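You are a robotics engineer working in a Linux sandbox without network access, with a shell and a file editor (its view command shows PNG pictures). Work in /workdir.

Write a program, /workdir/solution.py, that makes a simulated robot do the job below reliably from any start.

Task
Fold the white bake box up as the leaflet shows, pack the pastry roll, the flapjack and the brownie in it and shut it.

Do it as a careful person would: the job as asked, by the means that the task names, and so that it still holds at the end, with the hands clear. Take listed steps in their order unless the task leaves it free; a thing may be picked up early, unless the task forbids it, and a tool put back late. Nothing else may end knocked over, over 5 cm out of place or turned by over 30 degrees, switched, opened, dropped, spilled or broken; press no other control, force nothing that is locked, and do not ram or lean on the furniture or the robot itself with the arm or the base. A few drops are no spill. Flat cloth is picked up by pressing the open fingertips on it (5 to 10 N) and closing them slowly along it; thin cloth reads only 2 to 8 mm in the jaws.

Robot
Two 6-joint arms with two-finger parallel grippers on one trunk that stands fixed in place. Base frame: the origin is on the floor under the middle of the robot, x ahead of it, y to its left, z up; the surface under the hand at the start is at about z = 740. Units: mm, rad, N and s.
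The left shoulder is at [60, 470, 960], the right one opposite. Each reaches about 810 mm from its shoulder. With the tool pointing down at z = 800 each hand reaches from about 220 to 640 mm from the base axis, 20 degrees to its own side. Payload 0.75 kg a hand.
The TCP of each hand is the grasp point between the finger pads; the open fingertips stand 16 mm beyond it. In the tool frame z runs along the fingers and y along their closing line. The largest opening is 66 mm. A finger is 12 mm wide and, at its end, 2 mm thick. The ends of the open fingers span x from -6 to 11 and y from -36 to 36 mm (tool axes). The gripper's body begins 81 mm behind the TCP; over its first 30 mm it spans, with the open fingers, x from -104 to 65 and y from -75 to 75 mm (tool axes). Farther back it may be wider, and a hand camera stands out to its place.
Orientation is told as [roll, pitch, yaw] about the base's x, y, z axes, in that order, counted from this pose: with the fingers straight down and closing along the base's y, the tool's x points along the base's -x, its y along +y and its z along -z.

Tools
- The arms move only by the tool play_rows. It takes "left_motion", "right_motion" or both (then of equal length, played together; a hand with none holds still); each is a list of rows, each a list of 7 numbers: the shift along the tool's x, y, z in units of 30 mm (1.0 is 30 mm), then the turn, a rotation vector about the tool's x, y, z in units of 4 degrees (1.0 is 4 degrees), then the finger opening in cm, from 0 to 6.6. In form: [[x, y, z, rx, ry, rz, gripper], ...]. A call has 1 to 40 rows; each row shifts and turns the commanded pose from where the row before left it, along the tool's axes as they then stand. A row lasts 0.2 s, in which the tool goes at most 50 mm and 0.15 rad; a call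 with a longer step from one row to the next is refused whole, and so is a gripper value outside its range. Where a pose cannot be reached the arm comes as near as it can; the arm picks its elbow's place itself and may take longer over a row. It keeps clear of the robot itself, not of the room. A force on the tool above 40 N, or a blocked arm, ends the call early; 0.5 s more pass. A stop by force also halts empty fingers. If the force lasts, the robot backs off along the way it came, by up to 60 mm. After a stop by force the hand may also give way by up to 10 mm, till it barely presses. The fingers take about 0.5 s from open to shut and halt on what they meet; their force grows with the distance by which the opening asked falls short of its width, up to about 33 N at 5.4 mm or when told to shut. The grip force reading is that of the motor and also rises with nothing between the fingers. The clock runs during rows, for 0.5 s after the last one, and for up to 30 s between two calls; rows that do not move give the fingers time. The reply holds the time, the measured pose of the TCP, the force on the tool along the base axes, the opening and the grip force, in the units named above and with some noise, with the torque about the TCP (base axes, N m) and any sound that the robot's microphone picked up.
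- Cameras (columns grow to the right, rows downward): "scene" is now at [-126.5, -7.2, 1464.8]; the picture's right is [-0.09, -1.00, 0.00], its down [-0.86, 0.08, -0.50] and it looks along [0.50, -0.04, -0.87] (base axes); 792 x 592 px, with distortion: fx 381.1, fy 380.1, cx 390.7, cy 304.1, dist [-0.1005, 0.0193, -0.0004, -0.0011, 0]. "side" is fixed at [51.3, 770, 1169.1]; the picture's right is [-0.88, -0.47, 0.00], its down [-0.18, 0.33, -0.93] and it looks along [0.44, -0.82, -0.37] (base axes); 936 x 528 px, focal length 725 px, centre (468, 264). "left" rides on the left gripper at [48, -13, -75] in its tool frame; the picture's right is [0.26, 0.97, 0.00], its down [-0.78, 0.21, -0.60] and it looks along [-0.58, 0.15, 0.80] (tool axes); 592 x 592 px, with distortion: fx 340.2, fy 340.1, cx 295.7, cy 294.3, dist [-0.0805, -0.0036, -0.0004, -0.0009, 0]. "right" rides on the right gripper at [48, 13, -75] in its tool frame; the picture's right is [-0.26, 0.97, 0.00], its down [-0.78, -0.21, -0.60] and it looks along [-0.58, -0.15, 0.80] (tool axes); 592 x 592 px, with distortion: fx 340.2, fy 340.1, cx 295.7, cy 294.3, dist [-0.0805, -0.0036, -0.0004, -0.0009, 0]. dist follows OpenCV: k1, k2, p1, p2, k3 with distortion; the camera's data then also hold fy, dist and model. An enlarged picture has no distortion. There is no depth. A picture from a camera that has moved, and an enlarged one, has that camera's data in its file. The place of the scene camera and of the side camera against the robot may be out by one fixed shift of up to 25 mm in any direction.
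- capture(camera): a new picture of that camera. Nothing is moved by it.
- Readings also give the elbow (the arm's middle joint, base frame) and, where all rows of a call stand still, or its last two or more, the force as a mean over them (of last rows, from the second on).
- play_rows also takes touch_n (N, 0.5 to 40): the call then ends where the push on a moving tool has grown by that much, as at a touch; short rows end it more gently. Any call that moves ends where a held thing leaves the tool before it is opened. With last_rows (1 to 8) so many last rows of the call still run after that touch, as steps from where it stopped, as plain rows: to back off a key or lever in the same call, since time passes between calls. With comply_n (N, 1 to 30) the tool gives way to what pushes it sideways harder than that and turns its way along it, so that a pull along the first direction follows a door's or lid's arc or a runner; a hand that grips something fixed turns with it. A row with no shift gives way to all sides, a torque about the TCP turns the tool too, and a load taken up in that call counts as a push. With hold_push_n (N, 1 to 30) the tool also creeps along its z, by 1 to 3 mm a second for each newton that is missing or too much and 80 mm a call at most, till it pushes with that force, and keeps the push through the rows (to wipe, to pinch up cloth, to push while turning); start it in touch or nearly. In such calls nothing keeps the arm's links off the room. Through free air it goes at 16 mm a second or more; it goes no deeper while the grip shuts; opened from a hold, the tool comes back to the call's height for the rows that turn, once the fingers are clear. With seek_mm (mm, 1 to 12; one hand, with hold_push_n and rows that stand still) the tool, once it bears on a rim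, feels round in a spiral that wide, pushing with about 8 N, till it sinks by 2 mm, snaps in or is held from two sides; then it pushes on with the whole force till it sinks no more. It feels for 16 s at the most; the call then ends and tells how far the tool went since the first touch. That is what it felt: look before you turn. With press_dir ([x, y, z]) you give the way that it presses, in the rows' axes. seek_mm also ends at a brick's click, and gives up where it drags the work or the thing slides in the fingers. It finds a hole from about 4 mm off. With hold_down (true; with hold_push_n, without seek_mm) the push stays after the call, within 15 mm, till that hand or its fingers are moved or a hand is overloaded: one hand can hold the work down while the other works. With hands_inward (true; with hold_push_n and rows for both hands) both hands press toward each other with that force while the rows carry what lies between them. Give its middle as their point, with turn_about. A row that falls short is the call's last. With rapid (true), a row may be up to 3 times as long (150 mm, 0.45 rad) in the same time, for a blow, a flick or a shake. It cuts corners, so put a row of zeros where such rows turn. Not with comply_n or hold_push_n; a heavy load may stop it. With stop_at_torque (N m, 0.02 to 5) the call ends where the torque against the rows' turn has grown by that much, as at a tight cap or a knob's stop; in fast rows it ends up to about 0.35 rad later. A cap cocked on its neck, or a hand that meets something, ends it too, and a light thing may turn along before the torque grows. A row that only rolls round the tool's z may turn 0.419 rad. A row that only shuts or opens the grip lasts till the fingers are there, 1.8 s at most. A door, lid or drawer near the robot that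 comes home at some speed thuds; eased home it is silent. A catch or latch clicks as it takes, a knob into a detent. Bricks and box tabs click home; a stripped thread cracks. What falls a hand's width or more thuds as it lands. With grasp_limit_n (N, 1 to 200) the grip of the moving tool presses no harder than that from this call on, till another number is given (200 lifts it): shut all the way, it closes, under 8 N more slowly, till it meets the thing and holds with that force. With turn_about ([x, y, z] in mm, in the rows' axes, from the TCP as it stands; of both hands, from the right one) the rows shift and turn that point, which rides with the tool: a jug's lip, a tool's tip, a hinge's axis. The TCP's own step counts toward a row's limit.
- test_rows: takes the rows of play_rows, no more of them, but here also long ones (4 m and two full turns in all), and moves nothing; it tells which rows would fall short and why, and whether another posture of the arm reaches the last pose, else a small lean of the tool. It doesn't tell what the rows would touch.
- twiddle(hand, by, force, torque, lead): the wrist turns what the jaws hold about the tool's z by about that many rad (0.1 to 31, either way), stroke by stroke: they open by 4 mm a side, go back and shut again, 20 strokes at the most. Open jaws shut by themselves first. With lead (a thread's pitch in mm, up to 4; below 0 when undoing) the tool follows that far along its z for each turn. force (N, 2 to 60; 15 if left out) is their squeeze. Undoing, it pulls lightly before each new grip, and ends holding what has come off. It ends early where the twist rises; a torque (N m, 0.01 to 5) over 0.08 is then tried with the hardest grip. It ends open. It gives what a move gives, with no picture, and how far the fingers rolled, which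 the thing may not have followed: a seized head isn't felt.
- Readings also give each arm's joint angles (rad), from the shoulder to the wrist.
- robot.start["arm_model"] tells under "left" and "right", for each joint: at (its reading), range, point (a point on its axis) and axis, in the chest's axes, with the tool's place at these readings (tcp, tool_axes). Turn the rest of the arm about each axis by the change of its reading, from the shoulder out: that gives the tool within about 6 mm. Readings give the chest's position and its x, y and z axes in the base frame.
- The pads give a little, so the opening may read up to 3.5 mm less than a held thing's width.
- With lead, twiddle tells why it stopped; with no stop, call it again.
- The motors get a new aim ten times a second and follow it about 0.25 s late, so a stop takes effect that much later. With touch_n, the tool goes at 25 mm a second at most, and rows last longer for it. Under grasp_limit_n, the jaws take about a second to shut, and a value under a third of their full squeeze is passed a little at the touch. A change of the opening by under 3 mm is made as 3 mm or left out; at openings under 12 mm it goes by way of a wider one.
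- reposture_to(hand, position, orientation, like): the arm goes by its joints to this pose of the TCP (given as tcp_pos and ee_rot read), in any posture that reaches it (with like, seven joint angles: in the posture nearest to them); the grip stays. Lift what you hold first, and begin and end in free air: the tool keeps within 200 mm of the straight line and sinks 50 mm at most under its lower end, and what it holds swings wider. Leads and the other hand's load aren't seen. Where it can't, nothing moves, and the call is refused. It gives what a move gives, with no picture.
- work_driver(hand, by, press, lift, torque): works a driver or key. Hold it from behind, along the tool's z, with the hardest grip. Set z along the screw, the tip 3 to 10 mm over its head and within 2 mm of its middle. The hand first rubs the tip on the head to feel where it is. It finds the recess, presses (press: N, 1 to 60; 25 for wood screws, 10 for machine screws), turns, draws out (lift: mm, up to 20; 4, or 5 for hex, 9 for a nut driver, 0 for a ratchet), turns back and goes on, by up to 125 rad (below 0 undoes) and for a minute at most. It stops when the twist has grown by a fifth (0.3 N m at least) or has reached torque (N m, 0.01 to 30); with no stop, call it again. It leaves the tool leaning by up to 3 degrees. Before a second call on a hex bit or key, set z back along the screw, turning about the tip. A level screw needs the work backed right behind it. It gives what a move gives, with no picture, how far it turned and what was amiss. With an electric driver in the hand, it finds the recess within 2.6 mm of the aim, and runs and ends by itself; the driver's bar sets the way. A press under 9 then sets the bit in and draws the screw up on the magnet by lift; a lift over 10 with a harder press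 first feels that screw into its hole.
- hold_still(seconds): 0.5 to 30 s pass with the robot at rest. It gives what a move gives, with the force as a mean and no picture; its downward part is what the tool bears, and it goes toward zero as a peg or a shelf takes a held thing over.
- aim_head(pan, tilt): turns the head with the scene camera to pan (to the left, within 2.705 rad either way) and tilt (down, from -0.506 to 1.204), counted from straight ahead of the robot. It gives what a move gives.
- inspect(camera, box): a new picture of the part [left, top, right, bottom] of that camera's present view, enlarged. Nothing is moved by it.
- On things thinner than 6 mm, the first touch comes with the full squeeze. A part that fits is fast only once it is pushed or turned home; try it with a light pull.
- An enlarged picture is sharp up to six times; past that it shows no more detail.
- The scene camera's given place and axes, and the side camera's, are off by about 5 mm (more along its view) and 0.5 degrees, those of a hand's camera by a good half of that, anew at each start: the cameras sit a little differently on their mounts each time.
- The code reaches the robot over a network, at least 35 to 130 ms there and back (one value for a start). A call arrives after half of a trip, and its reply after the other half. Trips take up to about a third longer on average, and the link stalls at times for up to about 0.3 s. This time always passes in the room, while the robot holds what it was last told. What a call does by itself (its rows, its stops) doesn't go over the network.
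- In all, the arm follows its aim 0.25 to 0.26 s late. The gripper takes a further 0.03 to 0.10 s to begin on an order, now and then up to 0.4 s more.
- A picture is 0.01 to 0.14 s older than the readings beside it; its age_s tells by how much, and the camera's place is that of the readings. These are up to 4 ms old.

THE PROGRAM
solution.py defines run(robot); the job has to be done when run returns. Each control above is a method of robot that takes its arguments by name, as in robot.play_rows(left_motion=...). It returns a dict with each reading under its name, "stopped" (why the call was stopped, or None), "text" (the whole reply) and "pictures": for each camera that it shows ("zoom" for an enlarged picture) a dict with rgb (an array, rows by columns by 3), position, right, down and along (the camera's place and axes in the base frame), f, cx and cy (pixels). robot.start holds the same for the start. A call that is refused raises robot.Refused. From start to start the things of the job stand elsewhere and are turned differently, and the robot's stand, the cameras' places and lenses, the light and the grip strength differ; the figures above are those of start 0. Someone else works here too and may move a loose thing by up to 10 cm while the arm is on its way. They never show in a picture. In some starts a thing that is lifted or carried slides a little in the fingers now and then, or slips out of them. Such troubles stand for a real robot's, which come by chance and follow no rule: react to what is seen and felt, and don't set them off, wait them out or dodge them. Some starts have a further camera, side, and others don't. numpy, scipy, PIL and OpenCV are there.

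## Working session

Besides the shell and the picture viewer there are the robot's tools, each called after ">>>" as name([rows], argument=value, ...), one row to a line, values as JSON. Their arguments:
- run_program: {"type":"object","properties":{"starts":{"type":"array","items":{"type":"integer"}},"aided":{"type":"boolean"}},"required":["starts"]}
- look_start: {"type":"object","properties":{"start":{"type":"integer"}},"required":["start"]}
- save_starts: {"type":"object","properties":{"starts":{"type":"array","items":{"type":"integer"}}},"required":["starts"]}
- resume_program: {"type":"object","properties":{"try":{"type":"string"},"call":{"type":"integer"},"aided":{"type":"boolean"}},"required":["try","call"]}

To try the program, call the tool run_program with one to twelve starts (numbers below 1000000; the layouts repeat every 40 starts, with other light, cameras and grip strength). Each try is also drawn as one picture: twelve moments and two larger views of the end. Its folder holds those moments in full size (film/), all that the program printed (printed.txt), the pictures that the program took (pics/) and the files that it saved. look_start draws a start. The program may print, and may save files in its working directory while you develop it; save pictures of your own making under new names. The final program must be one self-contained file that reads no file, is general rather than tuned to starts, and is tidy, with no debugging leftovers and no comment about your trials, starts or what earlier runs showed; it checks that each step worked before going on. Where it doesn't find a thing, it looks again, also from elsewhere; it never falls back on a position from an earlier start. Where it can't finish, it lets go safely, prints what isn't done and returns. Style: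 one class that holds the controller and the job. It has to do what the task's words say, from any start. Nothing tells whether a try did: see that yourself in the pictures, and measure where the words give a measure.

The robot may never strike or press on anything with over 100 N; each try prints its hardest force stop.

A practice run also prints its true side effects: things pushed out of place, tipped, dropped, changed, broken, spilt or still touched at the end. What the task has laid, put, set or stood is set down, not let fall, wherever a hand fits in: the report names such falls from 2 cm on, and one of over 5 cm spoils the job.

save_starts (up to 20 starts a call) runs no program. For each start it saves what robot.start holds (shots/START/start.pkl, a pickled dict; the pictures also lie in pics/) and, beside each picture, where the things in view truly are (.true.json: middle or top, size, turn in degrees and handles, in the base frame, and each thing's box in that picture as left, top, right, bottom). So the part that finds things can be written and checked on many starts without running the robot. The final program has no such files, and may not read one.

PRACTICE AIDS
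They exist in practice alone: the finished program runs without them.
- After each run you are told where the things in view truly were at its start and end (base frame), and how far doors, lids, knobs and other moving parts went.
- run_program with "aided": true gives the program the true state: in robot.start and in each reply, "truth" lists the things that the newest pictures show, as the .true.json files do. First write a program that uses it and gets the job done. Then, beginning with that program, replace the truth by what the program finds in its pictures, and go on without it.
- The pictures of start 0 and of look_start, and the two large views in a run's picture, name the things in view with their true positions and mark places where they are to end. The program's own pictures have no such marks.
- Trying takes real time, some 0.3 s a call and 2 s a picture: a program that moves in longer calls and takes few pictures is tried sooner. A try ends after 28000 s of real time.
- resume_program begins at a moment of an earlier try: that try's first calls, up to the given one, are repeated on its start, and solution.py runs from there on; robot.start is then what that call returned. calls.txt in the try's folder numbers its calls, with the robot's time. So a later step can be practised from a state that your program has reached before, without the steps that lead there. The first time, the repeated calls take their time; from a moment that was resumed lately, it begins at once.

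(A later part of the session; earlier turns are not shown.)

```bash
    (pic, cam), shape = view, bake_shape(name)
    scale = pic['f'] / np.linalg.norm(placed(15 * EZ, start) - cam[0])

    def outline(place):
        hull = cv2.convexHull(project(pic, placed(shape, place), *cam).astype(np.float32))[:, 0]
        hull = np.vstack([hull, hull[:1]])
        run = np.r_[0, np.cumsum(np.linalg.norm(np.diff(hull, axis=0), axis=1))]
        rim = np.stack([np.interp(np.linspace(0, run[-1], 72, endpoint=False), run, c) for c in hull.T], 1)
        outward = unit(np.roll(rim, -1, 0) - np.roll(rim, 1, 0))[:, ::-1] * [scale, -scale]
        inside = [rim.mean(0) + share * (rim - rim.mean(0)) for share in (0.25, 0.55)]
        return np.array(inside + [rim + d * outward for d in (-4, -1.5, 1.5, 4)])

    def mark(place):
        lines = outline(place)
        seen = (lines > 0).all(-1) & (lines < pic['rgb'].shape[1::-1]).all(-1)
        return (sample(pic['warm'], lines) * seen).mean(1) @ [0.5, 0.5, 0.5, 0.5, -0.5, -0.5]

    spread = np.array([spread, spread, 1.5 * spread])
    fit = minimize(lambda x: 0.02 * x @ x - mark(start + x * spread), np.zeros(3), method='Nelder-Mead',
                   options=dict(initial_simplex=np.vstack([ZERO, np.eye(3)]) - 0.25, xatol=0.03, fatol=0.003))
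    place = start + fit.x * spread
    return place, mark(place), np.median(sample(pic['tints'], outline(place)[:2]).reshape(-1, 2), 0)


def search_bakes(view, cell=3.):
    """The places (x, y, yaw) of the bakes that show in a view, by name."""
    pic, cam = view
    grid, half, options = table_grid(cell, TABLE + 17), int(75 / cell), []
    warm = np.pad((sample(pic['warm'], project(pic, grid, *cam)) * in_view(*view, grid)).astype(np.float32), half)
    for name, (length, width, _, _, colour, _) in BAKES.items():
        corners = np.array([(1, 1, 0), (1, -1, 0), (-1, -1, 0), (-1, 1, 0)]) * [length + 4, width + 4, 0] / 2
        yaws, matches = np.arange(0, 180, 10), []
        for yaw in yaws:
            shape = stamp([corners @ rz(yaw).T], cell, half)
            pattern = 1.6 * shape - 0.6 * cv2.dilate(shape, np.ones((7, 7)))
            matches.append(cv2.matchTemplate(warm, pattern.astype(np.float32), cv2.TM_CCORR))
        best, fits = np.max(matches, 0), [(None, 0.)]
        for _ in range(7):
            at = np.unravel_index(best.argmax(), best.shape)
            best[np.linalg.norm(grid - grid[at], axis=-1) < 35] = -np.inf
            place, mark, tint = fit_bake(view, name, np.r_[grid[at][:2], yaws[np.argmax([m[at] for m in matches])]], 8)
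            if mark > 1.3:
                fits.append((place, mark - min(np.linalg.norm((tint - colour) * [6, 2]), 1.5) - 0.7))
        options.append(fits)

    def merit(choice):
        spots = [place[:2] for place, _ in choice if place is not None]
        apart = all(np.linalg.norm(a - b) > 30 for a, b in itertools.combinations(spots, 2))
        return sum(mark for _, mark in choice) if apart else -1

    choice = max(itertools.product(*options), key=merit)
    return {name: place for name, (place, _) in zip(BAKES, choice) if place is not None}


E
cat > p2.py <<'E'
class BakeBoxJob:
    """The controller of both arms and the job. A step that fails raises RuntimeError."""

    def __init__(self, robot):
        self.robot, self.last = robot, robot.start
        self.troubles = (RuntimeError, robot.Refused)
        self.offset = {h: np.zeros(6) for h in HANDS}
        self.cam_error = {camera: np.zeros(6) for camera in (*HANDS, 'scene')}
        self.tints, self.scene = {}, None
        self.slide = {h: np.zeros(6) for h in HANDS}
        self.bias = {h: np.zeros((2, 6)) for h in HANDS}
        self.load = {h: ZERO for h in HANDS}
        self.grip = {h: 66. for h in HANDS}
        self.sent = {h: self.read_joints(h) for h in HANDS}
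        self.goal = dict(self.sent)
        self.box = np.array(FOR_WALLS, float)
        self.angle = dict.fromkeys(HINGES, 0.)
        self.doubt = dict.fromkeys(HINGES, 0.)
        self.bakes = {}
        self.carrying = self.clicked = False

    # ------------------------------------------------------------ arms

    def call(self, name, **args):
        reply = getattr(self.robot, name)(**args)
        self.last = {**self.last, **reply}
        self.clicked |= bool(re.search('heard.*click', reply.get('text', '')))
        return reply

    def wait(self, seconds):
        self.call('hold_still', seconds=seconds)

    def opening(self, hand):
        return self.last[hand + '_opening']

    def read_joints(self, hand):
        coarse = np.delete(np.array(self.last[hand + '_joint angles'], float), 2)
        tool = Rotation.from_euler('xyz', self.last[hand + '_ee_rot']).as_matrix() @ DOWN
        fine = ik(hand, np.array(self.last[hand + '_tcp_pos'], float), tool, coarse)
        return coarse if fine is None or np.abs(fine - coarse).max() > 0.006 else (fine + coarse) / 2

    def tip_pose(self, hand, q):
        """The true middle of the fingertips and the tool's axes at these joint readings."""
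        p, tool = fk(hand, q + self.offset[hand])
        return p + tool @ TIP, tool

    def aim(self, hand):
        return self.tip_pose(hand, self.goal[hand])[0]

    def lag(self, hand):
        """How far the fingertips are from where they should be."""
        return self.tip_pose(hand, self.read_joints(hand))[0] - self.aim(hand)

    def solve(self, hand, tip, tool, near=None):
        q = ik(hand, tip - tool @ TIP, tool, None if near is None else near + self.offset[hand])
        if q is None:
            return None
        q = q - self.offset[hand]
        return q if (q > Q_MIN + 0.01).all() and (q < Q_MAX - 0.01).all() else None

    def drive(self, hand, q, load):
        """The joint command under which the soft arm comes to q, against its friction and pushing with the load."""
        g, slide = gravity(hand, q), self.slide[hand]
        sag = np.array([0, 3.0, 4.0, 15, 0, 0]) * g
        friction = np.array([3.5, 17 + 0.7 * abs(g[1]), 10, 3.5, 4.5, 4.5])
        learnt = (self.bias[hand][0] * (1 - slide) + self.bias[hand][1] * (1 + slide)) / 2
        p, tool, points, axes = chain(hand, q)
        push = np.cross(axes, p + tool @ TIP - points) @ load / 1000 / STIFFNESS
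        return np.clip(q + (slide * friction - sag) / 1000 + learnt + push, Q_MIN, Q_MAX)

    def rows(self, hand, q, grip, load):
        """The rows that take the commanded pose on to these joint angles, opening and push."""
        self.slide[hand] = np.clip(self.slide[hand] + (q - self.goal[hand]) / 0.002, -1, 1)
        command = self.drive(hand, q, load)
        (p0, t0), (p1, t1) = fk(hand, self.sent[hand]), fk(hand, command)
        twist = rotvec(t0.T @ t1)
        count = int(max(np.linalg.norm(p1 - p0) / 48, np.linalg.norm(twist) / 0.145)) + 1
        self.goal[hand], self.sent[hand], self.grip[hand], self.load[hand] = q, command, grip, load
        return [[*map(float, (t0 @ rotmat(twist * k / count)).T @ (p1 - p0) / count / 30),
                 *map(float, np.degrees(twist) / count / 4), float(np.clip(grip / 10, 0, 6.6))] for k in range(count)]

    def play(self, hand, steps, **options):
        while steps:
            rows, owners = [], []
            for index, step in enumerate(steps):
                rows += self.rows(hand, *step)
                owners += [index] * (len(rows) - len(owners))
                if len(rows) > 34:
                    break
            reply, done = self.call('play_rows', **{hand + '_motion': rows}, **options), owners[-1] + 1
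            stopped = reply['stopped']
            if stopped or 'out of reach' in reply['text']:
                self.resync(hand)
            if stopped:
                if self.carrying or 'left the tool' not in stopped:
                    raise RuntimeError(stopped)
                row = re.search(r'row (\d+)', stopped)
                done = max(1, owners[min(int(row.group(1)), len(owners)) - 1]) if row else done
            steps = steps[done:]

    def resync(self, hand):
        """Makes the commanded pose the measured one, so that it is known again."""
        q = self.read_joints(hand)
        p, tool = fk(hand, q)
        try:
            self.call('reposture_to', hand=hand, position=p.tolist(),
                      orientation=Rotation.from_matrix(tool @ DOWN).as_euler('xyz').tolist())
        except self.robot.Refused:
            pass
        self.sent[hand], self.goal[hand] = q, self.read_joints(hand)
        self.slide[hand], self.load[hand] = np.zeros(6), ZERO

    def move(self, hand, *points, speed=100, spin=0.45, **options):
        """Goes straight through points (tip, tool, opening, push); what is None or left out stays as it is."""
        q, steps = self.goal[hand], []
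        old = (*self.tip_pose(hand, q), self.grip[hand], self.load[hand])
        for point in points:
            new = [last if x is None else x for x, last in zip((*point, None, None, None, None), old)]
            twist = rotvec(new[1] @ old[1].T)
            count = int(np.ceil(max(np.linalg.norm(new[0] - old[0]) / speed, np.linalg.norm(twist) / spin,
                                    np.linalg.norm(new[3] - old[3]) / 15, 0.1) / 0.2))
            for u in np.arange(1, count + 1) / count:
                tip, _, grip, load = (a + u * (b - a) for a, b in zip(old, new))
                q = self.solve(hand, tip, rotmat(u * twist) @ old[1], q)
                if q is None:
                    raise RuntimeError(f'the {hand} hand cannot reach {np.round(new[0])}')
                steps.append((q, grip, load))
            old = new
        self.play(hand, steps, **options)

    def swing(self, hand, tip, tool, grip=None):
        """Goes by the joints through free air, with no part of the hand sinking under the lower end of the way."""
        start, end = self.goal[hand], self.solve(hand, tip, tool)
        if end is None:
            raise RuntimeError(f'the {hand} hand cannot reach {np.round(tip)}')

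        def lowest(q):
            p, axes = self.tip_pose(hand, q)
            return p[2] + (HAND_CORNERS @ axes[2]).min()

        change, floor, steps = np.abs(end - start), min(lowest(start), lowest(end)), []
        count = int(max(change @ [700, 650, 500, 200, 220, 0] / 26, change.sum() / 0.1, 1)) + 1
        for q in np.linspace(start, end, count + 1)[1:]:
            q = q - EY[[0, 1, 0, 0, 0, 0]] * max(floor - lowest(q), 0) / 400
            steps.append((q, self.grip[hand] if grip is None else grip, ZERO))
        self.play(hand, steps)

    def settle(self, hand):
        """In free air: takes out what friction and sag have left between the aim and the readings."""
        for _ in range(3):
            error, slide = self.goal[hand] - self.read_joints(hand), self.slide[hand]
            wrong = np.flatnonzero(np.abs(error) * [550, 500, 350, 200, 220, 60] > 1.2)
            if not len(wrong):
                return
            for j in wrong:
                if abs(slide[j]) > 0.9:
                    way = int(slide[j] > 0)
                    self.bias[hand][way, j] = np.clip(self.bias[hand][way, j] + 0.5 * error[j], -0.012, 0.012)
                slide[j] = np.sign(error[j])
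            self.move(hand, (), ())

    def push(self, hand, force):
        self.move(hand, (None, None, None, -force * EZ))

    def squeeze(self, hand, opening, force=200):
        self.move(hand, (None, None, opening), (), grasp_limit_n=force)

    def rise(self, hand, height):
        """Stops pushing and takes the fingertips up to this height over the table, drawing in where it must."""
        tip, tool = self.tip_pose(hand, self.goal[hand])
        if tip[2] < TABLE + height - 1 or self.load[hand].any():
            tip[2] = max(tip[2], TABLE + height)
            while np.linalg.norm(tip - 216 * tool[:, 2] - SHOULDER[hand]) > 602:
                tip = tip + 3 * unit(SHOULDER[hand] - tip)
            self.move(hand, (None, None, None, ZERO), (tip,), speed=120)

    def travel(self, hand, pose, height):
        """Goes, no lower than this height, to stand over a pose (tip, tool, opening)."""
        self.rise(hand, height)
        self.swing(hand, np.r_[pose[0][:2], max(TABLE + height, pose[0][2] + 15)], *pose[1:3])

    def land(self, hand, pose, force, **options):
        """Comes down on a surface from above and presses on it."""
        tip, tool, grip = pose
        self.move(hand, (np.r_[tip[:2], self.aim(hand)[2]], tool, grip), (tip + 8 * EZ,), speed=70)
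        self.settle(hand)
        self.move(hand, (tip,), (None, None, None, -force * EZ), speed=20, **options)

    def park(self, hand):
        if np.linalg.norm(self.aim(hand) - REST[hand]) > 40:
            self.rise(hand, min(self.box_height() + 25, 230 if hand == RIGHT else 110))
            self.swing(hand, REST[hand], DOWN, 66)
            self.resync(hand)

    def withdraw(self):
        """Lets go of whatever is held, a bake only once it is low, and takes both hands out of the way."""
        carrying, self.carrying = self.carrying, False
        for hand in HANDS:
            self.resync(hand)
            if hand == LEFT and carrying and self.opening(hand) > 15:
                low = np.r_[self.aim(hand)[:2], min(self.aim(hand)[2], TABLE + 14)]
                try:
                    self.move(hand, (low,), speed=25, touch_n=8)
                except self.troubles:
                    pass
            self.squeeze(hand, min(66, self.opening(hand) + 10))
            self.park(hand)

    def best_flip(self, poses):
        """Which way round (0 or 180) the right hand goes through poses(flip) with the least roll of its wrist."""
        def roll(flip):
            q, most = None, 0
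            for tip, tool, *_ in poses(flip):
                q = self.solve(RIGHT, tip, tool, q)
                if q is None:
                    break
                most = max(most, abs(q[5]))
            return most + 10 * (q is None)
        return min((0, 180), key=roll)

    def reach(self, pose, rolls):
        """The last of these rolls up to which the right hand follows pose(roll) smoothly."""
        q, best = self.goal[RIGHT], rolls[0]
        for roll in rolls:
            new = self.solve(RIGHT, *pose(roll)[:2], q)
            if new is None or (roll > rolls[0] and np.abs(new - q).max() > 0.25):
                break
            best, q = roll, new
        return best

    # ------------------------------------------------------------ the box's frame

    def state(self, angles=()):
        return np.r_[self.box, list({**self.angle, **dict(angles)}.values())]

    def world(self, point):
        return placed(point, self.box)

    def local(self, point):
        return (point - self.world(ZERO)) @ rz(self.box[2])

    def spot(self, panel, point, angles=()):
        """Where a point of the flat blank (z from the card's middle, inward) lies in the box's frame."""
        spins, shifts = frames(self.state(angles))
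        return self.local(spins[INDEX[panel]] @ point + shifts[INDEX[panel]])

    def box_height(self):
        return np.vstack(panel_corners(self.state()))[:, 2].max() - TABLE

    def pose(self, point, spin, lean=0, way=0, opening=None):
        return self.world(point), rz(self.box[2]) @ tilted(spin, lean, way), opening

    def leaning(self, hand, point, lean, opening=0):
        """A pose at a point of the box with the wrist leant towards the shoulder, for reach."""
        tip = self.world(point)
        way = bearing(SHOULDER[hand] - tip)
        return tip, tilted(way + 180, lean, way), opening

    def stand(self, foot, way, roll, width, flip, opening=None):
        """A pose with one fingertip at the foot and the other that far off towards 'way', raised by the roll."""
        across = rz(way) @ [cos(roll), 0, sin(roll)]
        return self.pose(foot + across * width / 2, way - 90 + flip, roll, way + 180,
                         width if opening is None else opening)

    def expect(self, name, angle, doubt):
        self.angle[name], self.doubt[name] = angle, doubt

    # ------------------------------------------------------------ seeing

    def view(self, camera, around=None, size=None):
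        """A picture and its camera's true pose; of the scene camera also enlarged, around a point."""
        if around is None:
            pic = dict(self.call('capture', camera=camera)['pictures'][camera])
            self.scene = pic if camera == 'scene' else self.scene
        else:
            eye, axes = self.cam_pose(self.scene)
            middle, shape = project(self.scene, around, eye, axes), np.array(self.scene['rgb'].shape[1::-1])
            half = size * self.scene['f'] / np.linalg.norm(around - eye) * shape / shape[0]
            corner = np.clip(middle - half, 0, shape - 2 * half)
            box = np.r_[corner, corner + 2 * half].astype(int).tolist()
            pic = dict(self.call('inspect', camera=camera, box=box)['pictures']['zoom'])
        pic['camera'] = camera
        if camera in HANDS:
            (eye, axes), (at, turned) = told_pose(pic), mount(camera)
            tool, read = rotmat(rotvec(axes @ turned.T)), self.read_joints(camera)
            q = ik(camera, eye - tool @ at, tool, read)
            pic['q'] = q if q is not None and np.abs(q - read).max() < 0.02 else read
            pic['opening'] = self.opening(camera)
        return prepare(pic), self.cam_pose(pic)

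    def cam_pose(self, pic):
        camera = pic['camera']
        error = self.cam_error[camera]
        if camera == 'scene':
            eye, axes = told_pose(pic)
            return eye + error[:3], rotmat(error[3:]) @ axes
        (p, tool), (at, turned) = fk(camera, pic['q'] + self.offset[camera]), mount(camera, error)
        return p + tool @ at, tool @ turned

    def box_view(self):
        corners = np.vstack(panel_corners(self.state()))
        middle = (corners.min(0) + corners.max(0)) / 2
        return self.view('scene', middle, np.linalg.norm(corners - middle, axis=1).max() + 35)

    def fit(self, views, state, slack):
        """The state that suits the views, the views with their cameras eased to it, and the share of edges seen."""
        state, views = fit_box(views, state, np.r_[slack, slack, slack / 2.3, list(self.doubt.values())])
        marks = edge_marks(views[0], state)
        return state, views, (marks > 0.5).sum() / max(len(marks), 70)

    def locate(self, view, yaws):
        """Searches the whole table for the box."""
        fits = [self.fit([view], np.r_[place, self.state()[3:]], 8)
                for place in search_box(view, self.state(), yaws)[:3]]
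        return max(fits, key=lambda fit: fit[2], default=(self.state(), [view], 0))

    def look(self, *hinges, hand=None):
        """Measures the box, searching widely for the angles of these hinges. False if it isn't made out."""
        views = [self.box_view()]
        state, _, share = self.fit(views, self.state(), 10)
        if share < 0.7:
            other, _, other_share = self.locate(views[0], self.box[2] + np.arange(-40, 41, 4))
            state, share = (other, other_share) if other_share > share else (state, share)
        if share < 0.5:
            return False
        if hand:
            views.append(self.view(hand))
        state, views, _ = self.fit(views, state, 3)
        for name in hinges:
            k, group = 2 + INDEX[name], {name}
            for other in HINGES:
                group |= {other} if PANELS[other][0] in group else set()

            def merit(angle):
                tried = np.r_[state[:k], angle, state[k + 1:]]
                seen = sum((edge_marks(view, tried, group) - 0.4).sum() for view in views)
                return seen - 0.5 * ((angle - self.angle[name]) / max(self.doubt[name], 8)) ** 2

            state[k] = max(np.arange(0, 111, 2.), key=merit)
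        self.doubt.update(dict.fromkeys(hinges, 3.))
        state = self.fit(views, state, 2)[0] if hinges else state
        self.box, self.angle = np.r_[state[:2], wrap(state[2])], dict(zip(HINGES, state[3:]))
        return True

    def survey(self, *hinges):
        """Measures the box with both hands out of the way, searching the whole scene if need be."""
        for hand in HANDS:
            self.park(hand)
        for _ in range(3):
            if self.look(*hinges):
                return
            self.box = self.locate(self.view('scene'), np.arange(0, 360, 5))[0][:3]
        raise RuntimeError('the box is not to be made out')

    def hover(self, pose, *hinges, height=80):
        """Brings the right hand over pose() and measures the box from there."""
        for _ in range(3):
            before = pose()[0]
            self.travel(RIGHT, pose(), height)
            if not self.look(*hinges, hand=RIGHT):
                self.park(RIGHT)
                if not self.look(*hinges):
                    raise RuntimeError('the box is not to be made out')
            if np.linalg.norm(pose()[0] - before) < 30:
                return
        raise RuntimeError('the box keeps moving')

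    def warm_view(self, camera, *zoom):
        """A view with, for each pixel, how much more richly coloured than the table it is; 0 where that's hidden."""
        pic, cam = self.view(camera, *zoom)
        card, wood = self.tints[camera]
        rgb = cv2.GaussianBlur(pic['smooth'], (0, 0), 1)
        pic['tints'] = ((tints(rgb) - card) * WOOD.sum() / (wood - card).sum()).astype(np.float32)
        richness = pic['tints'] @ [1.5, 1] / (WOOD @ [1.5, 1])
        hidden = (pic['clear'] < 0.5) & (richness < 1.1) & (rgb[..., 0] < 0.28 * np.percentile(rgb[..., 0], 95))
        pic['warm'] = (np.clip((richness - 1.22) / 0.2, -1, 1) * ~hidden).astype(np.float32)
        return pic, cam

    def find_bakes(self, wanted):
        self.park(LEFT)
        for zoom in ((np.array([450, 90, TABLE]), 400), (np.array([430, -100, TABLE]), 450), ()):
            self.bakes = search_bakes(self.warm_view('scene', *zoom))
            if wanted in self.bakes:
                return
        raise RuntimeError(f'the {wanted} is not to be seen')

    def find_blank(self):
        for hand in HANDS:
            self.resync(hand)
            self.park(hand)
        for pan, tilt in ((-0.1, 0.9), (-0.4, 0.9), (0.25, 0.9), (-0.1, 0.7)):
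            self.call('aim_head', pan=pan, tilt=tilt)
            self.box = self.locate(self.view('scene'), np.arange(0, 360, 5))[0][:3]
            view = self.box_view()
            self.box = self.fit([view], self.state(), 8)[0][:3]
            if match_outline(*view, self.box):
                return
        raise RuntimeError('the flat box is not to be seen')

    def calibrate(self, *hands):
        """Finds the arms' joint offsets and the cameras' true mounts from views of the flat blank."""
        for _ in range(3):
            start, matches, fingers = self.box.copy(), [match_outline(*self.box_view(), self.box)], {}
            for hand in hands:
                middle, pics = self.world((0, -60, 0)), []
                for x, y, z, *turn in VIEWS[hand]:
                    tip, tool = middle + (x, y, z), tilted(*turn)
                    if self.solve(hand, tip, tool) is not None:
                        self.swing(hand, tip, tool, 66)
                        self.settle(hand)
                        view = self.view(hand)
                        pics.append(view[0])
                        matches.append(match_outline(*view, self.box))
                fingers[hand] = match_fingers(hand, pics) if pics else None
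                self.park(hand)
            self.survey()
            matches = [m for m in matches if m]
            cameras = [m['pic']['camera'] for m in matches]
            unmoved = np.abs(self.box - start).max() < 5
            if unmoved and 'scene' in cameras and all(cameras.count(hand) >= 3 for hand in hands):
                self.adjust(matches, fingers)
                for camera in set(cameras):
                    self.tints[camera] = np.median([m['tints'] for m in matches if m['pic']['camera'] == camera], 0)
                return
        raise RuntimeError('the cameras do not make out the flat box')

    def adjust(self, matches, fingers):
        """Takes on the joint offsets, camera mounts and place of the blank that explain all matches together."""
        spread = np.r_[[0.015, 0.015, 0.015, 0.05, 0.03, 0.05] * 2, ([3.] * 3 + [0.004] * 3) * 2,
                       [15.] * 3, [0.01] * 3, 100, 100, 60]
        prior = np.r_[np.zeros(30), self.box]
        start = np.concatenate([*self.offset.values(), *self.cam_error.values(), self.box])

        def misfit(match, places, cam):
            return ((project(match['pic'], places, *cam) - match['found']) * match['normal']).sum(1)

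        def residuals(y):
            *parts, self.box = np.split(y * spread + prior, range(6, 31, 6))
            self.offset, self.cam_error = dict(zip(HANDS, parts)), dict(zip(self.cam_error, parts[2:]))
            return np.concatenate([misfit(m, self.world(m['points']), self.cam_pose(m['pic'])) / 2 for m in matches]
                                  + [misfit(m, m['points'], mount(hand, self.cam_error[hand]))
                                     for hand, m in fingers.items()] + [y])

        residuals(least_squares(residuals, (start - prior) / spread, loss='soft_l1', f_scale=1.5, max_nfev=30).x)

E
cat > p3.py <<'E'
    # ------------------------------------------------------------ moving the box

    def insist(self, what, done, act, tries=4):
        """Acts until done() holds; after a try that went wrong the hands draw back and the box is looked at anew."""
        for _ in range(tries):
            if done():
                return
            try:
                act()
            except self.troubles as trouble:
                print(f'{what}: {trouble}')
                self.withdraw()
                self.survey(*[name for name in HINGES if self.doubt[name] > 5])
        if not done():
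            raise RuntimeError(f'{what} did not work')

    def misplaced(self, target):
        return np.hypot(*(self.box - target)[:2]) + 2.5 * abs(wrap(self.box[2] - target[2]))

    def place(self, target, tolerance=12):
        self.insist('sliding the box', lambda: self.misplaced(target) < tolerance, lambda: self.slide_box(target), 8)

    def slide_box(self, target):
        """Presses both open fingertips on the card and slides it towards the target."""
        turn = np.clip(wrap(target[2] - self.box[2]), -60, 60)
        foot = np.array([0, -25 if self.angle['right side'] > 20 else -60, CARD])
        middle = placed(foot, target)
        end = np.r_[middle[:2] - (rz(self.box[2] + turn) @ foot)[:2], self.box[2] + turn]

        def pose(flip):
            return self.pose(foot, 90 + flip, opening=66)

        def slid(flip):
            return middle, rz(end[2]) @ tilted(90 + flip)

        flip = self.best_flip(lambda f: [pose(f), slid(f)])
        self.hover(lambda: pose(flip), height=self.box_height() + 60)
        self.land(RIGHT, pose(flip), 8)
        self.move(RIGHT, slid(flip), speed=60, spin=0.25)
        self.box = end
        self.survey()

    # ------------------------------------------------------------ creasing

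    def hinge(self, name):
        """A point of a hinge that lies flat, the way to its panel's free edge, and the distance to that edge."""
        _, at, way, shape = PANELS[name]
        length = 54.8 if name == 'top' else max((np.array(shape) - at) @ way)
        return np.array([*at, CARD]), np.array([*way, 0.]), length

    def crease(self, name, station, least, rest):
        """Folds a panel up till it stays at no less than the least angle."""
        def over(flip):
            at, way, length = self.hinge(name)
            return self.stand(at - way * 8, bearing(way), 0, 66, flip)

        def act():
            self.place(station, 32)
            at, way, _ = self.hinge(name)
            flip = self.best_flip(lambda f: [self.stand(at - way * 15, bearing(way), roll, 50, f)
                                             for roll in (0, 20, 40)])
            if np.linalg.norm(self.aim(RIGHT) - over(flip)[0]) > 120:
                self.hover(lambda: over(flip), height=max(80, self.box_height() + 25))
            if self.angle[name] < 32:
                self.pry(name, flip, len(misses))
            else:
                self.stroke(name, flip, rest / KEPT_SHARE)
            self.hover(lambda: over(flip), name)
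            if self.angle[name] < 6:
                misses.append(name)

        misses = []
        self.insist(f'folding the {name}', lambda: self.angle[name] >= least, act, 12)

    def pry(self, name, flip, misses):
        """One fingertip stands on the card by the hinge; the other pinches the free edge and rolls it up."""
        at, way, length = self.hinge(name)
        angle = self.angle[name]
        width = min(66, length * cos(angle) + 19)
        gap = min(7.5, (width - length * cos(angle)) / 2)
        foot, inward = at + way * (length * cos(angle) + gap - width), -rz(self.box[2]) @ way
        level = (0, -0.8, 0.8)[misses % 3] - np.degrees(CARD / width)

        def pose(roll, width, opening=None):
            return self.stand(foot, bearing(way), roll, width, flip, opening)

        def load(roll):
            return 3 * inward - (10.5 + 2 * sin(roll)) * EZ

        def holds():
            return self.last['right_finger_force'] > 2

        self.land(RIGHT, pose(level, width), 8)
        limit = (34 if name == 'top' else 20) if angle < 6 else self.reach(lambda r: pose(r, 40), range(0, 54, 2)) - 2
        self.move(RIGHT, pose(level, width - gap, width - gap - 7), (), (None, None, None, 3 * inward - 9 * EZ),
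                  grasp_limit_n=8)
        if holds():
            now, roll = self.opening(RIGHT), 7
            self.expect(name, angle + 8, 15)
            self.move(RIGHT, (*pose(3, now, now - 7), load(0)), pose(roll, now, now - 7),
                      spin=0.1 if angle < 6 else 0.2)
            while holds() and roll < limit:
                now, roll = self.opening(RIGHT), min(roll + 15, limit)
                self.move(RIGHT, (*pose(roll, now - 2, now - 9), load(roll)), spin=0.22)
            if holds():
                self.wait(4)
            now = self.opening(RIGHT)
            self.expect(name, max(angle, 0.55 * (angle + 1.2 * roll) - 2), 12)
            self.move(RIGHT, (*pose(roll / 2, now, now - 4), -7 * EZ))
        self.squeeze(RIGHT, width)
        self.move(RIGHT, (*pose(0, width), ZERO))

    def stroke(self, name, flip, peak):
        """One fingertip stands on the card inside the hinge; the other sweeps the raised panel over towards it."""
        at, way, length = self.hinge(name)

        def edge(angle):
            return -length * cos(angle) - 1.5 * sin(angle), length * sin(angle) - 1.5 * cos(angle) - 1.5

        def touching(angle, most):
            """Roll and opening at which the moving finger holds the panel at this angle."""
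            x, z = edge(angle)
            far, slope = np.hypot(inside - x, z), bearing((inside - x, z))
            roll = most if angle > 120 else min(most, slope - np.degrees(np.arcsin(min(14 / far, 1))))
            if angle < roll + 85:
                return roll, far * (cos(slope - roll) - 0.095 * sin(slope - roll))
            return roll, (inside * sin(angle) + 1.5 + 1.5 * cos(angle)) / sin(angle - roll)

        def pose(roll, width, opening=None):
            return self.stand(at - way * inside, bearing(way), roll, min(width, 66), flip, opening)

        start = self.angle[name]
        x, z = edge(start)
        inside = min(length - 4, np.sqrt(63.5 ** 2 - z * z) + x)
        peak = min(peak, max(a for a in range(90, 170) if edge(a)[0] < inside + 1.2 * edge(a)[1]))
        roll, width = touching(start, 45)
        self.land(RIGHT, pose(roll, width + 6), 9)
        most, inward = self.reach(lambda r: pose(r, 25), range(int(roll), 47, 2)) - 1, -rz(self.box[2]) @ way
        self.expect(name, KEPT_SHARE * peak, 15)
        for angle in (*np.arange(start + 12, peak - 8, 20), peak):
            roll, width = touching(angle, most)
            self.move(RIGHT, (*pose(roll, width, width - 1), 2 * inward - (11 + 2 * (angle > 110)) * EZ),
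                      spin=0.25, speed=20, grasp_limit_n=200)
            if self.lag(RIGHT)[2] > 9:
                raise RuntimeError('the finger is caught on the edge')
        self.wait(8)
        roll, width = touching(max(start, KEPT_SHARE * peak), most)
        self.move(RIGHT, (*pose(roll, width + 7), -6 * EZ), speed=30)

    # ------------------------------------------------------------ the walls

    def pin(self, point, lean=33):
        """The left hand holds the card down with its shut fingertips."""
        pose = self.leaning(LEFT, point, lean)
        self.travel(LEFT, pose, 78)
        self.land(LEFT, pose, 9, grasp_limit_n=10)

    def fold_ear(self, name, sx, sy):
        """Grips an ear from above and swings it far in, while the left hand holds the blank."""
        wall = PANELS[name][0]

        def pose(angle, flip, upright=None, opening=None):
            point = self.spot(name, (sx * 125.5, sy * 106.7, 0), {name: angle, wall: upright or self.angle[wall]})
            return self.pose(point, sy * (sx * angle - 90) + flip, opening=opening)

        if not self.load[LEFT].any():
            self.place(FOR_WALLS)
            self.pin((-sx * 64, 158, CARD))
        start = self.angle[name]
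        flip = self.best_flip(lambda f: [pose(a, f) for a in np.linspace(start, 153, 6)])
        self.hover(lambda: pose(start, flip, opening=24))
        tip = pose(start, flip)[0]
        self.move(RIGHT, (np.r_[tip[:2], self.aim(RIGHT)[2]],), pose(start, flip), speed=70)
        self.doubt[name] = 40
        self.squeeze(RIGHT, 0, 5)
        if self.opening(RIGHT) < 0.9 or self.lag(RIGHT)[2] > 8:
            raise RuntimeError('the ear is not between the fingers')
        self.move(RIGHT, *[pose(a, flip, 92) for a in np.linspace(start, 153, 11)[1:]])
        self.wait(8)
        self.move(RIGHT, *[pose(a, flip, 90) for a in np.linspace(153, 92, 5)[1:]])
        self.squeeze(RIGHT, 16)
        self.expect(name, 89, 8)
        self.rise(RIGHT, 80)
        self.look(name, hand=RIGHT)

    def fold_ears(self):
        for sx, side in ((-1, 'right'), (1, 'left')):
            for sy, end in ((1, 'front'), (-1, 'back')):
                name = f'{side} {end} ear'
                self.insist(f'folding the {name}', lambda: self.angle[name] > 60, lambda: self.fold_ear(name, sx, sy))
            self.park(LEFT)

    def raise_front(self):
        """The right hand holds the base while the left gets under the inner wall and lifts the front wall."""
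        if self.angle['front'] < 10:
            self.crease('top', FOR_WALLS, 20, 20)
        self.place(FOR_WALLS)
        flip = self.best_flip(lambda f: [self.stand((0, 2, CARD), 90, 30, 0, f)])
        self.hover(lambda: self.stand((0, 2, CARD), 90, 30, 0, flip), height=max(80, self.box_height() + 20))
        self.land(RIGHT, self.stand((0, 2, CARD), 90, 30, 0, flip), 10)
        front, top = self.angle['front'], self.angle['top']

        def pose(front, top, along, lean, off=1.5, lower=0):
            point = self.spot('inner', (-30, 131.9 + along, -off), {'front': front, 'top': top})
            return self.leaning(LEFT, point - lower * EZ, lean)

        path = [(front, top + 4, 48, 35, 0, 12), (3, 42, 48, 35, 0, 12), (15, 45, 48, 36, 0, 12),
                (30, 45, 40, 39, 1.5, 3), (45, 45, 37, 43), (60, 42, 37, 47), (75, 40, 37, 51), (90, 36, 37, 54),
                (97, 34, 37, 55)]
        tip, tool, _ = pose(front, top, 48, 35, 0, 12)
        tip = tip + rz(self.box[2]) @ (0, 14, 0)
        self.travel(LEFT, (tip, tool, 0), 75)
        self.move(LEFT, (tip,), grasp_limit_n=10)
        self.settle(LEFT)
        self.expect('front', 52, 15)
        self.expect('top', 28, 10)
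        self.move(LEFT, *[pose(*step) for step in path if step[0] >= front or front < 3], speed=40)
        self.wait(8)
        self.move(LEFT, pose(75, 30, 37, 51), pose(50, 20, 37, 45, 10), speed=60)
        self.rise(LEFT, 130)
        self.survey('front', 'top')

    def fold_over(self):
        """The right hand holds the back down while the left folds the inner wall over the ears, into the box."""
        def anchor(flip):
            return self.pose((0, -100, CARD), 90 + flip, 25, -90, 56)

        def pose(front, top, inner, along, roll=0, width=0, off=2.7, opening=None):
            angles = {'front': front, 'top': top, 'inner': max(inner, start['inner'])}
            tool = rz(self.box[2]) @ ry(-22) @ rx(-roll) @ DOWN
            tip = self.world(self.spot('inner', (-15, 131.9 + along, -off), angles))
            return tip + tool[:, 1] * width / 2, tool, width if opening is None else opening

        self.place(FOR_LOCKING, 10)
        flip = self.best_flip(lambda f: [anchor(f)])
        self.hover(lambda: anchor(flip), height=125)
        self.land(RIGHT, anchor(flip), 10)
        self.look('front', 'top')
        start = dict(self.angle)
        front, top = start['front'], start['top']
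        first = pose(front, top, 0, 35, 42, 0, 15)
        self.travel(LEFT, first, first[0][2] - TABLE + 60)
        self.move(LEFT, first, grasp_limit_n=200)
        self.settle(LEFT)
        for name in ('front', 'top', 'inner'):
            self.expect(name, 88, 25)
        path = ((0, front, top, 0, 35, 42), (0, max(front, 70), top + 9, 0, 35, 32), (1, 90, top + 19, 0, 35, 20),
                (3, 91, max(70, top + 19), 0, 35, 8, 48), (4, 91, 90, 0, 35, 0, 53), (4, 90, 96, 16, 35, 0, 52),
                (4, 90, 97, 34, 36, 0, 44), (4, 90, 97, 50, 37, 0, 34), (2, 90, 97, 58, 38, 0, 28))
        for force, *step in path:
            self.move(LEFT, (*pose(*step), -force * EZ), speed=40)
        self.move(LEFT, (*pose(90, 90, 90, 36, 0, 10, 1.5, 0), ZERO), (), (), speed=30)
        self.wait(3)
        tip = self.aim(LEFT)
        self.move(LEFT, (tip + 5 * EZ, None, None, 4 * EZ), (), (tip, None, None, -4 * EZ), (), speed=20)
        self.move(LEFT, (None, None, 24, ZERO), ())
        self.rise(LEFT, 120)
        self.survey('front', 'top', 'inner')

    def seat_front(self):
        """Presses on the wall's top, so that the tabs click into their slots."""
        flip = self.best_flip(lambda f: [self.pose((0, 69, 55), 90 + f)])
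        self.hover(lambda: self.pose((0, 69, 55), 90 + flip, opening=0), height=100)
        self.land(RIGHT, self.pose((0, 69, 55), 90 + flip, opening=0), 4)
        for force in (8, 13):
            self.push(RIGHT, force)
        if self.clicked:
            for name in HINGES:
                if self.angle[name] > 50:
                    self.expect(name, 90, 1.5)
        self.survey()

    def lock_front(self):
        if self.angle['front'] < 75 or self.angle['top'] + self.angle['inner'] < 150:
            self.fold_over()
        if self.angle['front'] > 75:
            self.seat_front()

    def raise_back(self):
        """The left hand holds the base while the right takes the far wing and swings back wall and lid up."""
        def pose(back, flip, opening=None):
            point = self.spot('left wing', (108.8, -195, 0), {'back': back})
            return self.pose(point, 90 + flip, back - 40, 90, opening)

        self.place(FOR_PACKING)
        start = self.angle['back']
        flip = self.best_flip(lambda f: [pose(back, f) for back in (start, 40, 74)])
        self.pin((-30, 5, CARD), 32)
        self.look()
        tip, tool, _ = pose(start, flip)
        self.travel(RIGHT, (tip - 80 * tool[:, 2], tool, 30), 90)
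        self.move(RIGHT, (tip - 60 * tool[:, 2],), (tip,), speed=70)
        self.squeeze(RIGHT, 0, 10)
        if self.opening(RIGHT) < 0.9:
            raise RuntimeError('the wing is not between the fingers')
        self.expect('back', 34, 15)
        self.move(RIGHT, *[pose(back, flip) for back in np.linspace(start, 74, 11)], speed=60)
        self.wait(8)
        self.move(RIGHT, *[pose(back, flip) for back in np.linspace(74, 38, 5)], speed=60)
        self.squeeze(RIGHT, 26)
        tip, tool, _ = pose(38, flip)
        self.move(RIGHT, (tip - 90 * tool[:, 2],))
        self.survey('back')

    def fold(self):
        self.place(FOR_WALLS, 25)
        self.calibrate(RIGHT, LEFT)
        self.crease('right side', (382, -235, 0), 80, 88)
        self.place(FOR_WALLS)
        self.crease('left side', FOR_WALLS, 80, 88)
        self.fold_ears()
        self.insist('raising the front wall', lambda: self.angle['front'] > 38, self.raise_front)
        self.insist('locking the front wall', lambda: self.clicked and self.angle['inner'] > 80, self.lock_front)
        self.place(FOR_NEAR_WING)
        self.crease('right wing', FOR_NEAR_WING, 88, 94)
        self.place(FOR_FAR_WING)
        self.crease('left wing', FOR_FAR_WING, 88, 94)
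        self.crease('flap', (372, -135, -8), 50, 58)
        self.insist('raising the back wall', lambda: self.angle['back'] > 24, self.raise_back)

    # ------------------------------------------------------------ packing

    def grasp(self, name):
        """The best pose for the left hand at a bake, and its lean: along the bake, askew only for reach."""
        x, y, yaw = self.bakes[name]
        options = []
        for turn, lean, tilt, skew in itertools.product(range(0, 360, 90 if name == 'brownie' else 180), (30, 38, 45),
                                                        (0, -6, 6, -12, 12), (0, -10, 10, -20, 20)):
            tool = rz(yaw + turn + skew) @ rx(tilt) @ ry(-lean) @ DOWN
            centre = np.array([x, y, TABLE + 4 + BAKES[name][2] / 2])
            tip = centre + tool[:, 2] * (BAKES[name][2] / 2 - 9 - abs(tilt) / 5) / cos(lean)
            body, q = tip + HAND_CORNERS @ tool.T, self.solve(LEFT, tip, tool)
            if q is not None and np.linalg.norm(body[-1] - SHOULDER[LEFT]) < 594:
                over_deck = (body[:, 0] < 210) & (body[:, 2] < 875)
                cost = lean / 4 + abs(tilt) + 1.5 * abs(skew) + 100 * over_deck.any() + 20 * (abs(q[5]) > 2.6)
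                cost += 6 * unit(tool[:2, 2]) @ unit((SHOULDER[LEFT] - tip)[:2]) + 15 * (body[:4, 1].min() < 0)
                options.append((cost, turn, lean, tilt, skew))
        if not options:
            raise RuntimeError(f'the {name} is out of reach')
        _, turn, lean, tilt, skew = min(options)

        def pose(place, tilt=0, lean=lean):
            tool = rz(place[2]) @ rx(tilt) @ ry(-lean) @ DOWN
            centre = np.array([*place[:2], TABLE + 4 + BAKES[name][2] / 2])
            return centre + tool[:, 2] * (BAKES[name][2] / 2 - 9 - abs(tilt) / 5) / cos(lean), tool

        return pose, turn + skew, tilt

    def put(self, name):
        """Takes a bake, with a soft grip, and sets it down in its lane of the box."""
        self.park(RIGHT)
        pose, turn, tilt = self.grasp(name)
        in_box = np.abs(self.local(placed(ZERO, self.bakes[name]))[:2]).max() < 85
        tip, tool = pose(self.bakes[name] + (0, 0, turn), tilt)
        back = -unit(tool[:, 2] * (1, 1, 0))
        self.travel(LEFT, (tip + 25 * back, tool, min(66, BAKES[name][1] + (12 if in_box else 22))), 85)
        self.move(LEFT, (tip + 25 * back + (60 if in_box else 42) * EZ,))
        self.settle(LEFT)
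        place, mark, _ = fit_bake(self.warm_view(LEFT), name, self.bakes[name], 3)
        if mark < 1.3 and not in_box:
            known = self.bakes[name]
            self.find_bakes(name)
            if np.abs(self.bakes[name] - known)[:2].max() > 5:
                return
            self.travel(LEFT, (tip, tool, min(66, BAKES[name][1] + 22)), 85)
        elif not in_box:
            tip, tool = pose((place + self.bakes[name]) / 2 + (0, 0, turn), tilt)
        self.move(LEFT, (tip + 30 * EZ, tool), (tip,), speed=40)
        self.squeeze(LEFT, 0, 5)
        width = self.opening(LEFT)
        if width < 15:
            self.squeeze(LEFT, 60)
            return self.find_bakes(name)
        self.carrying = True
        self.move(LEFT, (tip + 40 * EZ,), speed=50)
        tip, tool = pose((*self.world((BAKES[name][5], -6, 0))[:2], self.box[2] - 90))
        self.rise(LEFT, 82)
        self.swing(LEFT, tip + 70 * EZ, tool)
        self.move(LEFT, (tip + 32 * EZ,), speed=50)
        self.settle(LEFT)
        if self.opening(LEFT) < 15:
            raise RuntimeError('it has slipped out of the fingers')
        self.move(LEFT, (tip,), speed=25)
        self.carrying = False
        self.squeeze(LEFT, self.opening(LEFT) + 9)
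        self.move(LEFT, (tip + 75 * EZ,), speed=50)

    def spread(self):
        """Opens the fingers between the two long bakes, to make room for the brownie."""
        tip, tool, _ = self.pose((0, -10, 12), -90, 30, 90)
        self.travel(LEFT, (tip, tool, 0), 82)
        self.move(LEFT, (tip + 25 * EZ,), speed=60)
        self.settle(LEFT)
        self.move(LEFT, (tip,), speed=30)
        self.move(LEFT, *[(None, None, opening) for opening in range(4, 57, 4)], grasp_limit_n=6)
        self.move(LEFT, (None, None, 44), (tip + 70 * EZ,), speed=60)

    def packed(self, name, neatly=True):
        """Whether a bake is seen to lie in the box, clear of the lid's wings and flap, and neatly in its lane."""
        self.find_bakes(name)
        x, y, _ = self.local(placed(ZERO, self.bakes[name]))
        lane, askew = BAKES[name][5], abs(wrap(self.bakes[name][2] - self.box[2] - 90, 180))
        inside = abs(x) < 72 and -36 < y < 24
        if not neatly or name == 'brownie':
            return inside and (not neatly or abs(x) < 20)
        return inside and x * np.sign(lane) > 30 and (askew < 10 or abs(x) > 48)

    def pack(self):
        def act():
            self.place(FOR_PACKING, 25)
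            if name == 'brownie' and not self.packed(name, False):
                self.spread()
            self.put(name)
            self.survey()

        for name in BAKES:
            self.insist(f'packing the {name}', lambda: self.packed(name), act, 6)

    # ------------------------------------------------------------ shutting

    def shut_lid(self):
        """The right hand sweeps the lid over and backs the rear wall while the left steers the flap in."""
        def sweep(back, lid, along, lean, width=0, off=2.5):
            finger = self.spot('lid', (0, -125 - along, -off), {'back': back, 'lid': max(lid, start['lid'])})
            return self.stand(finger - width * np.array([0, cos(lean), sin(lean)]), 90, lean, width, flip)

        def backing(lid):
            roll = 90 - lid + np.degrees(np.arcsin((1.5 - 1.5 * cos(lid) + 14.5 * sin(lid)) / 62))
            return self.stand((0, -75.5, 38), 90, roll, 62, flip)

        def on_flap(lid, flap, off=4.5):
            along = min(29, (52.5 + 138.2 * cos(lid) - 63) / sin(lid + flap - 90))
            point = self.spot('flap', (0, -263.2 - along, -off), {'back': 90, 'lid': lid, 'flap': flap})
            return (self.world(point),)

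        start, flip, ahead = dict(self.angle), 0, rz(self.box[2]) @ EY
        flip = self.best_flip(lambda f: [self.stand((0, y, z), 90, lean, 0, f)
                                         for y, z, lean in ((-220, 90, 68), (-78, 162, 58), (-50, 50, 15))])
        stop, tool, _ = self.pose((0, 77, 40), -90, 48, 90)
        self.travel(LEFT, (stop + 25 * ahead, tool, 40), 90)
        self.move(LEFT, (stop + 12 * ahead,), (stop,), speed=50, grasp_limit_n=200)
        self.settle(LEFT)
        lean = min(70, 150 - start['back'] - start['lid'])
        tip, tool, _ = sweep(start['back'], 0, 122, lean, 0, 22)
        self.swing(RIGHT, tip - 60 * ahead + 40 * EZ, tool, 0)
        self.move(RIGHT, (tip,), grasp_limit_n=200)
        self.settle(RIGHT)
        for name in ('back', 'lid', 'flap'):
            self.doubt[name] = 25
        self.move(RIGHT, *[sweep(*step) for step in (
            (start['back'], 0, 122, lean), (70, 0, 114, min(lean, 62)), (90, 0, 110, min(lean, 58)),
            (90, 12, 106, 56), (90, 25, 102, 54))], speed=50)
        for step in ((90, 36, 96, 50), (90, 48, 90, 45), (90, 48, 50, 36), (90, 48, 50, 36, 62)):
            self.move(RIGHT, sweep(*step), speed=40)
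            if self.lag(RIGHT)[2] > 9:
                raise RuntimeError('a wing is caught on the wall')
        for lid in (max(50, start['lid']), 58):
            self.move(RIGHT, backing(lid), speed=30)
            self.settle(RIGHT)
        flap = start['flap']
        self.move(LEFT, (stop + 25 * ahead,), (on_flap(58, flap, 18)[0] + 15 * ahead,), on_flap(58, flap, 12))
        self.settle(LEFT)
        self.move(LEFT, *[on_flap(58, angle) for angle in np.linspace(flap, 110, 4)], speed=30)
        for lid, flap, pressed in ((63, 110, 64), (68, 110, 70), (72, 110, 76), (76, 110, 81), (80, 100, 86)):
            self.move(LEFT, on_flap(lid, flap), speed=30)
            self.move(RIGHT, backing(pressed), speed=30)
        tip = self.aim(LEFT)
        self.move(LEFT, (tip + 25 * ahead + 10 * EZ,), (tip + 60 * ahead + 50 * EZ,), speed=50)
        self.move(RIGHT, (self.aim(RIGHT) - 6 * ahead + 10 * EZ,), speed=20)
        self.move(RIGHT, (self.aim(RIGHT) - 60 * ahead + 60 * EZ,), speed=50)
        for name, angle in (('back', 88), ('lid', 82), ('flap', 85)):
            self.expect(name, angle, 25)
        self.survey('back', 'lid', 'flap')

    def press_lid(self):
        """Presses the tucked lid down level with the rim."""
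        flip = self.best_flip(lambda f: [self.pose((0, 50, 54), 90 + f)])
        self.hover(lambda: self.pose((0, 50, 54), 90 + flip, opening=50), height=self.box_height() + 40)
        tip, tool, grip = self.pose((0, 50, 54), 90 + flip, opening=50)
        self.move(RIGHT, (np.r_[tip[:2], self.aim(RIGHT)[2]], tool, grip), (tip + 25 * EZ,), speed=60)
        self.settle(RIGHT)
        self.move(RIGHT, (tip, None, None, -1 * EZ), speed=20)
        self.wait(10)
        self.expect('lid', 92, 8)
        self.survey('lid')

    def shut(self):
        def raised():
            return 180 - self.angle['back'] - self.angle['lid']

        def act():
            if raised() > 17:
                self.place(FOR_PACKING, 25)
                self.shut_lid()
            else:
                self.press_lid()

        self.insist('shutting the lid', lambda: raised() < 2.5, act, 6)

    def work(self):
        stages = [('finding the box', self.find_blank), ('measuring the arms', lambda: self.calibrate(RIGHT)),
                  ('folding the box', self.fold), ('packing the bakes', self.pack), ('shutting the box', self.shut)]
        try:
            while stages:
                stages[0][1]()
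                print(f'done: {stages.pop(0)[0]}')
        except self.troubles as trouble:
            print(f'stopped, as {trouble}; not done: {", ".join(name for name, _ in stages)}')
            try:
                self.withdraw()
            except self.troubles as trouble:
                print(f'the hands could not be drawn back: {trouble}')


def run(robot):
    BakeBoxJob(robot).work()
E
cat > ../build.sh <<'E'
#!/bin/sh
cd /workdir; cat src/p1.py src/p2.py src/p3.py > dev/final.py; python -c "import sys; sys.path.insert(0,'dev'); import final" && wc -l dev/final.py
E
chmod +x ../build.sh; ../build.sh
```

```text
1512 dev/final.py
```

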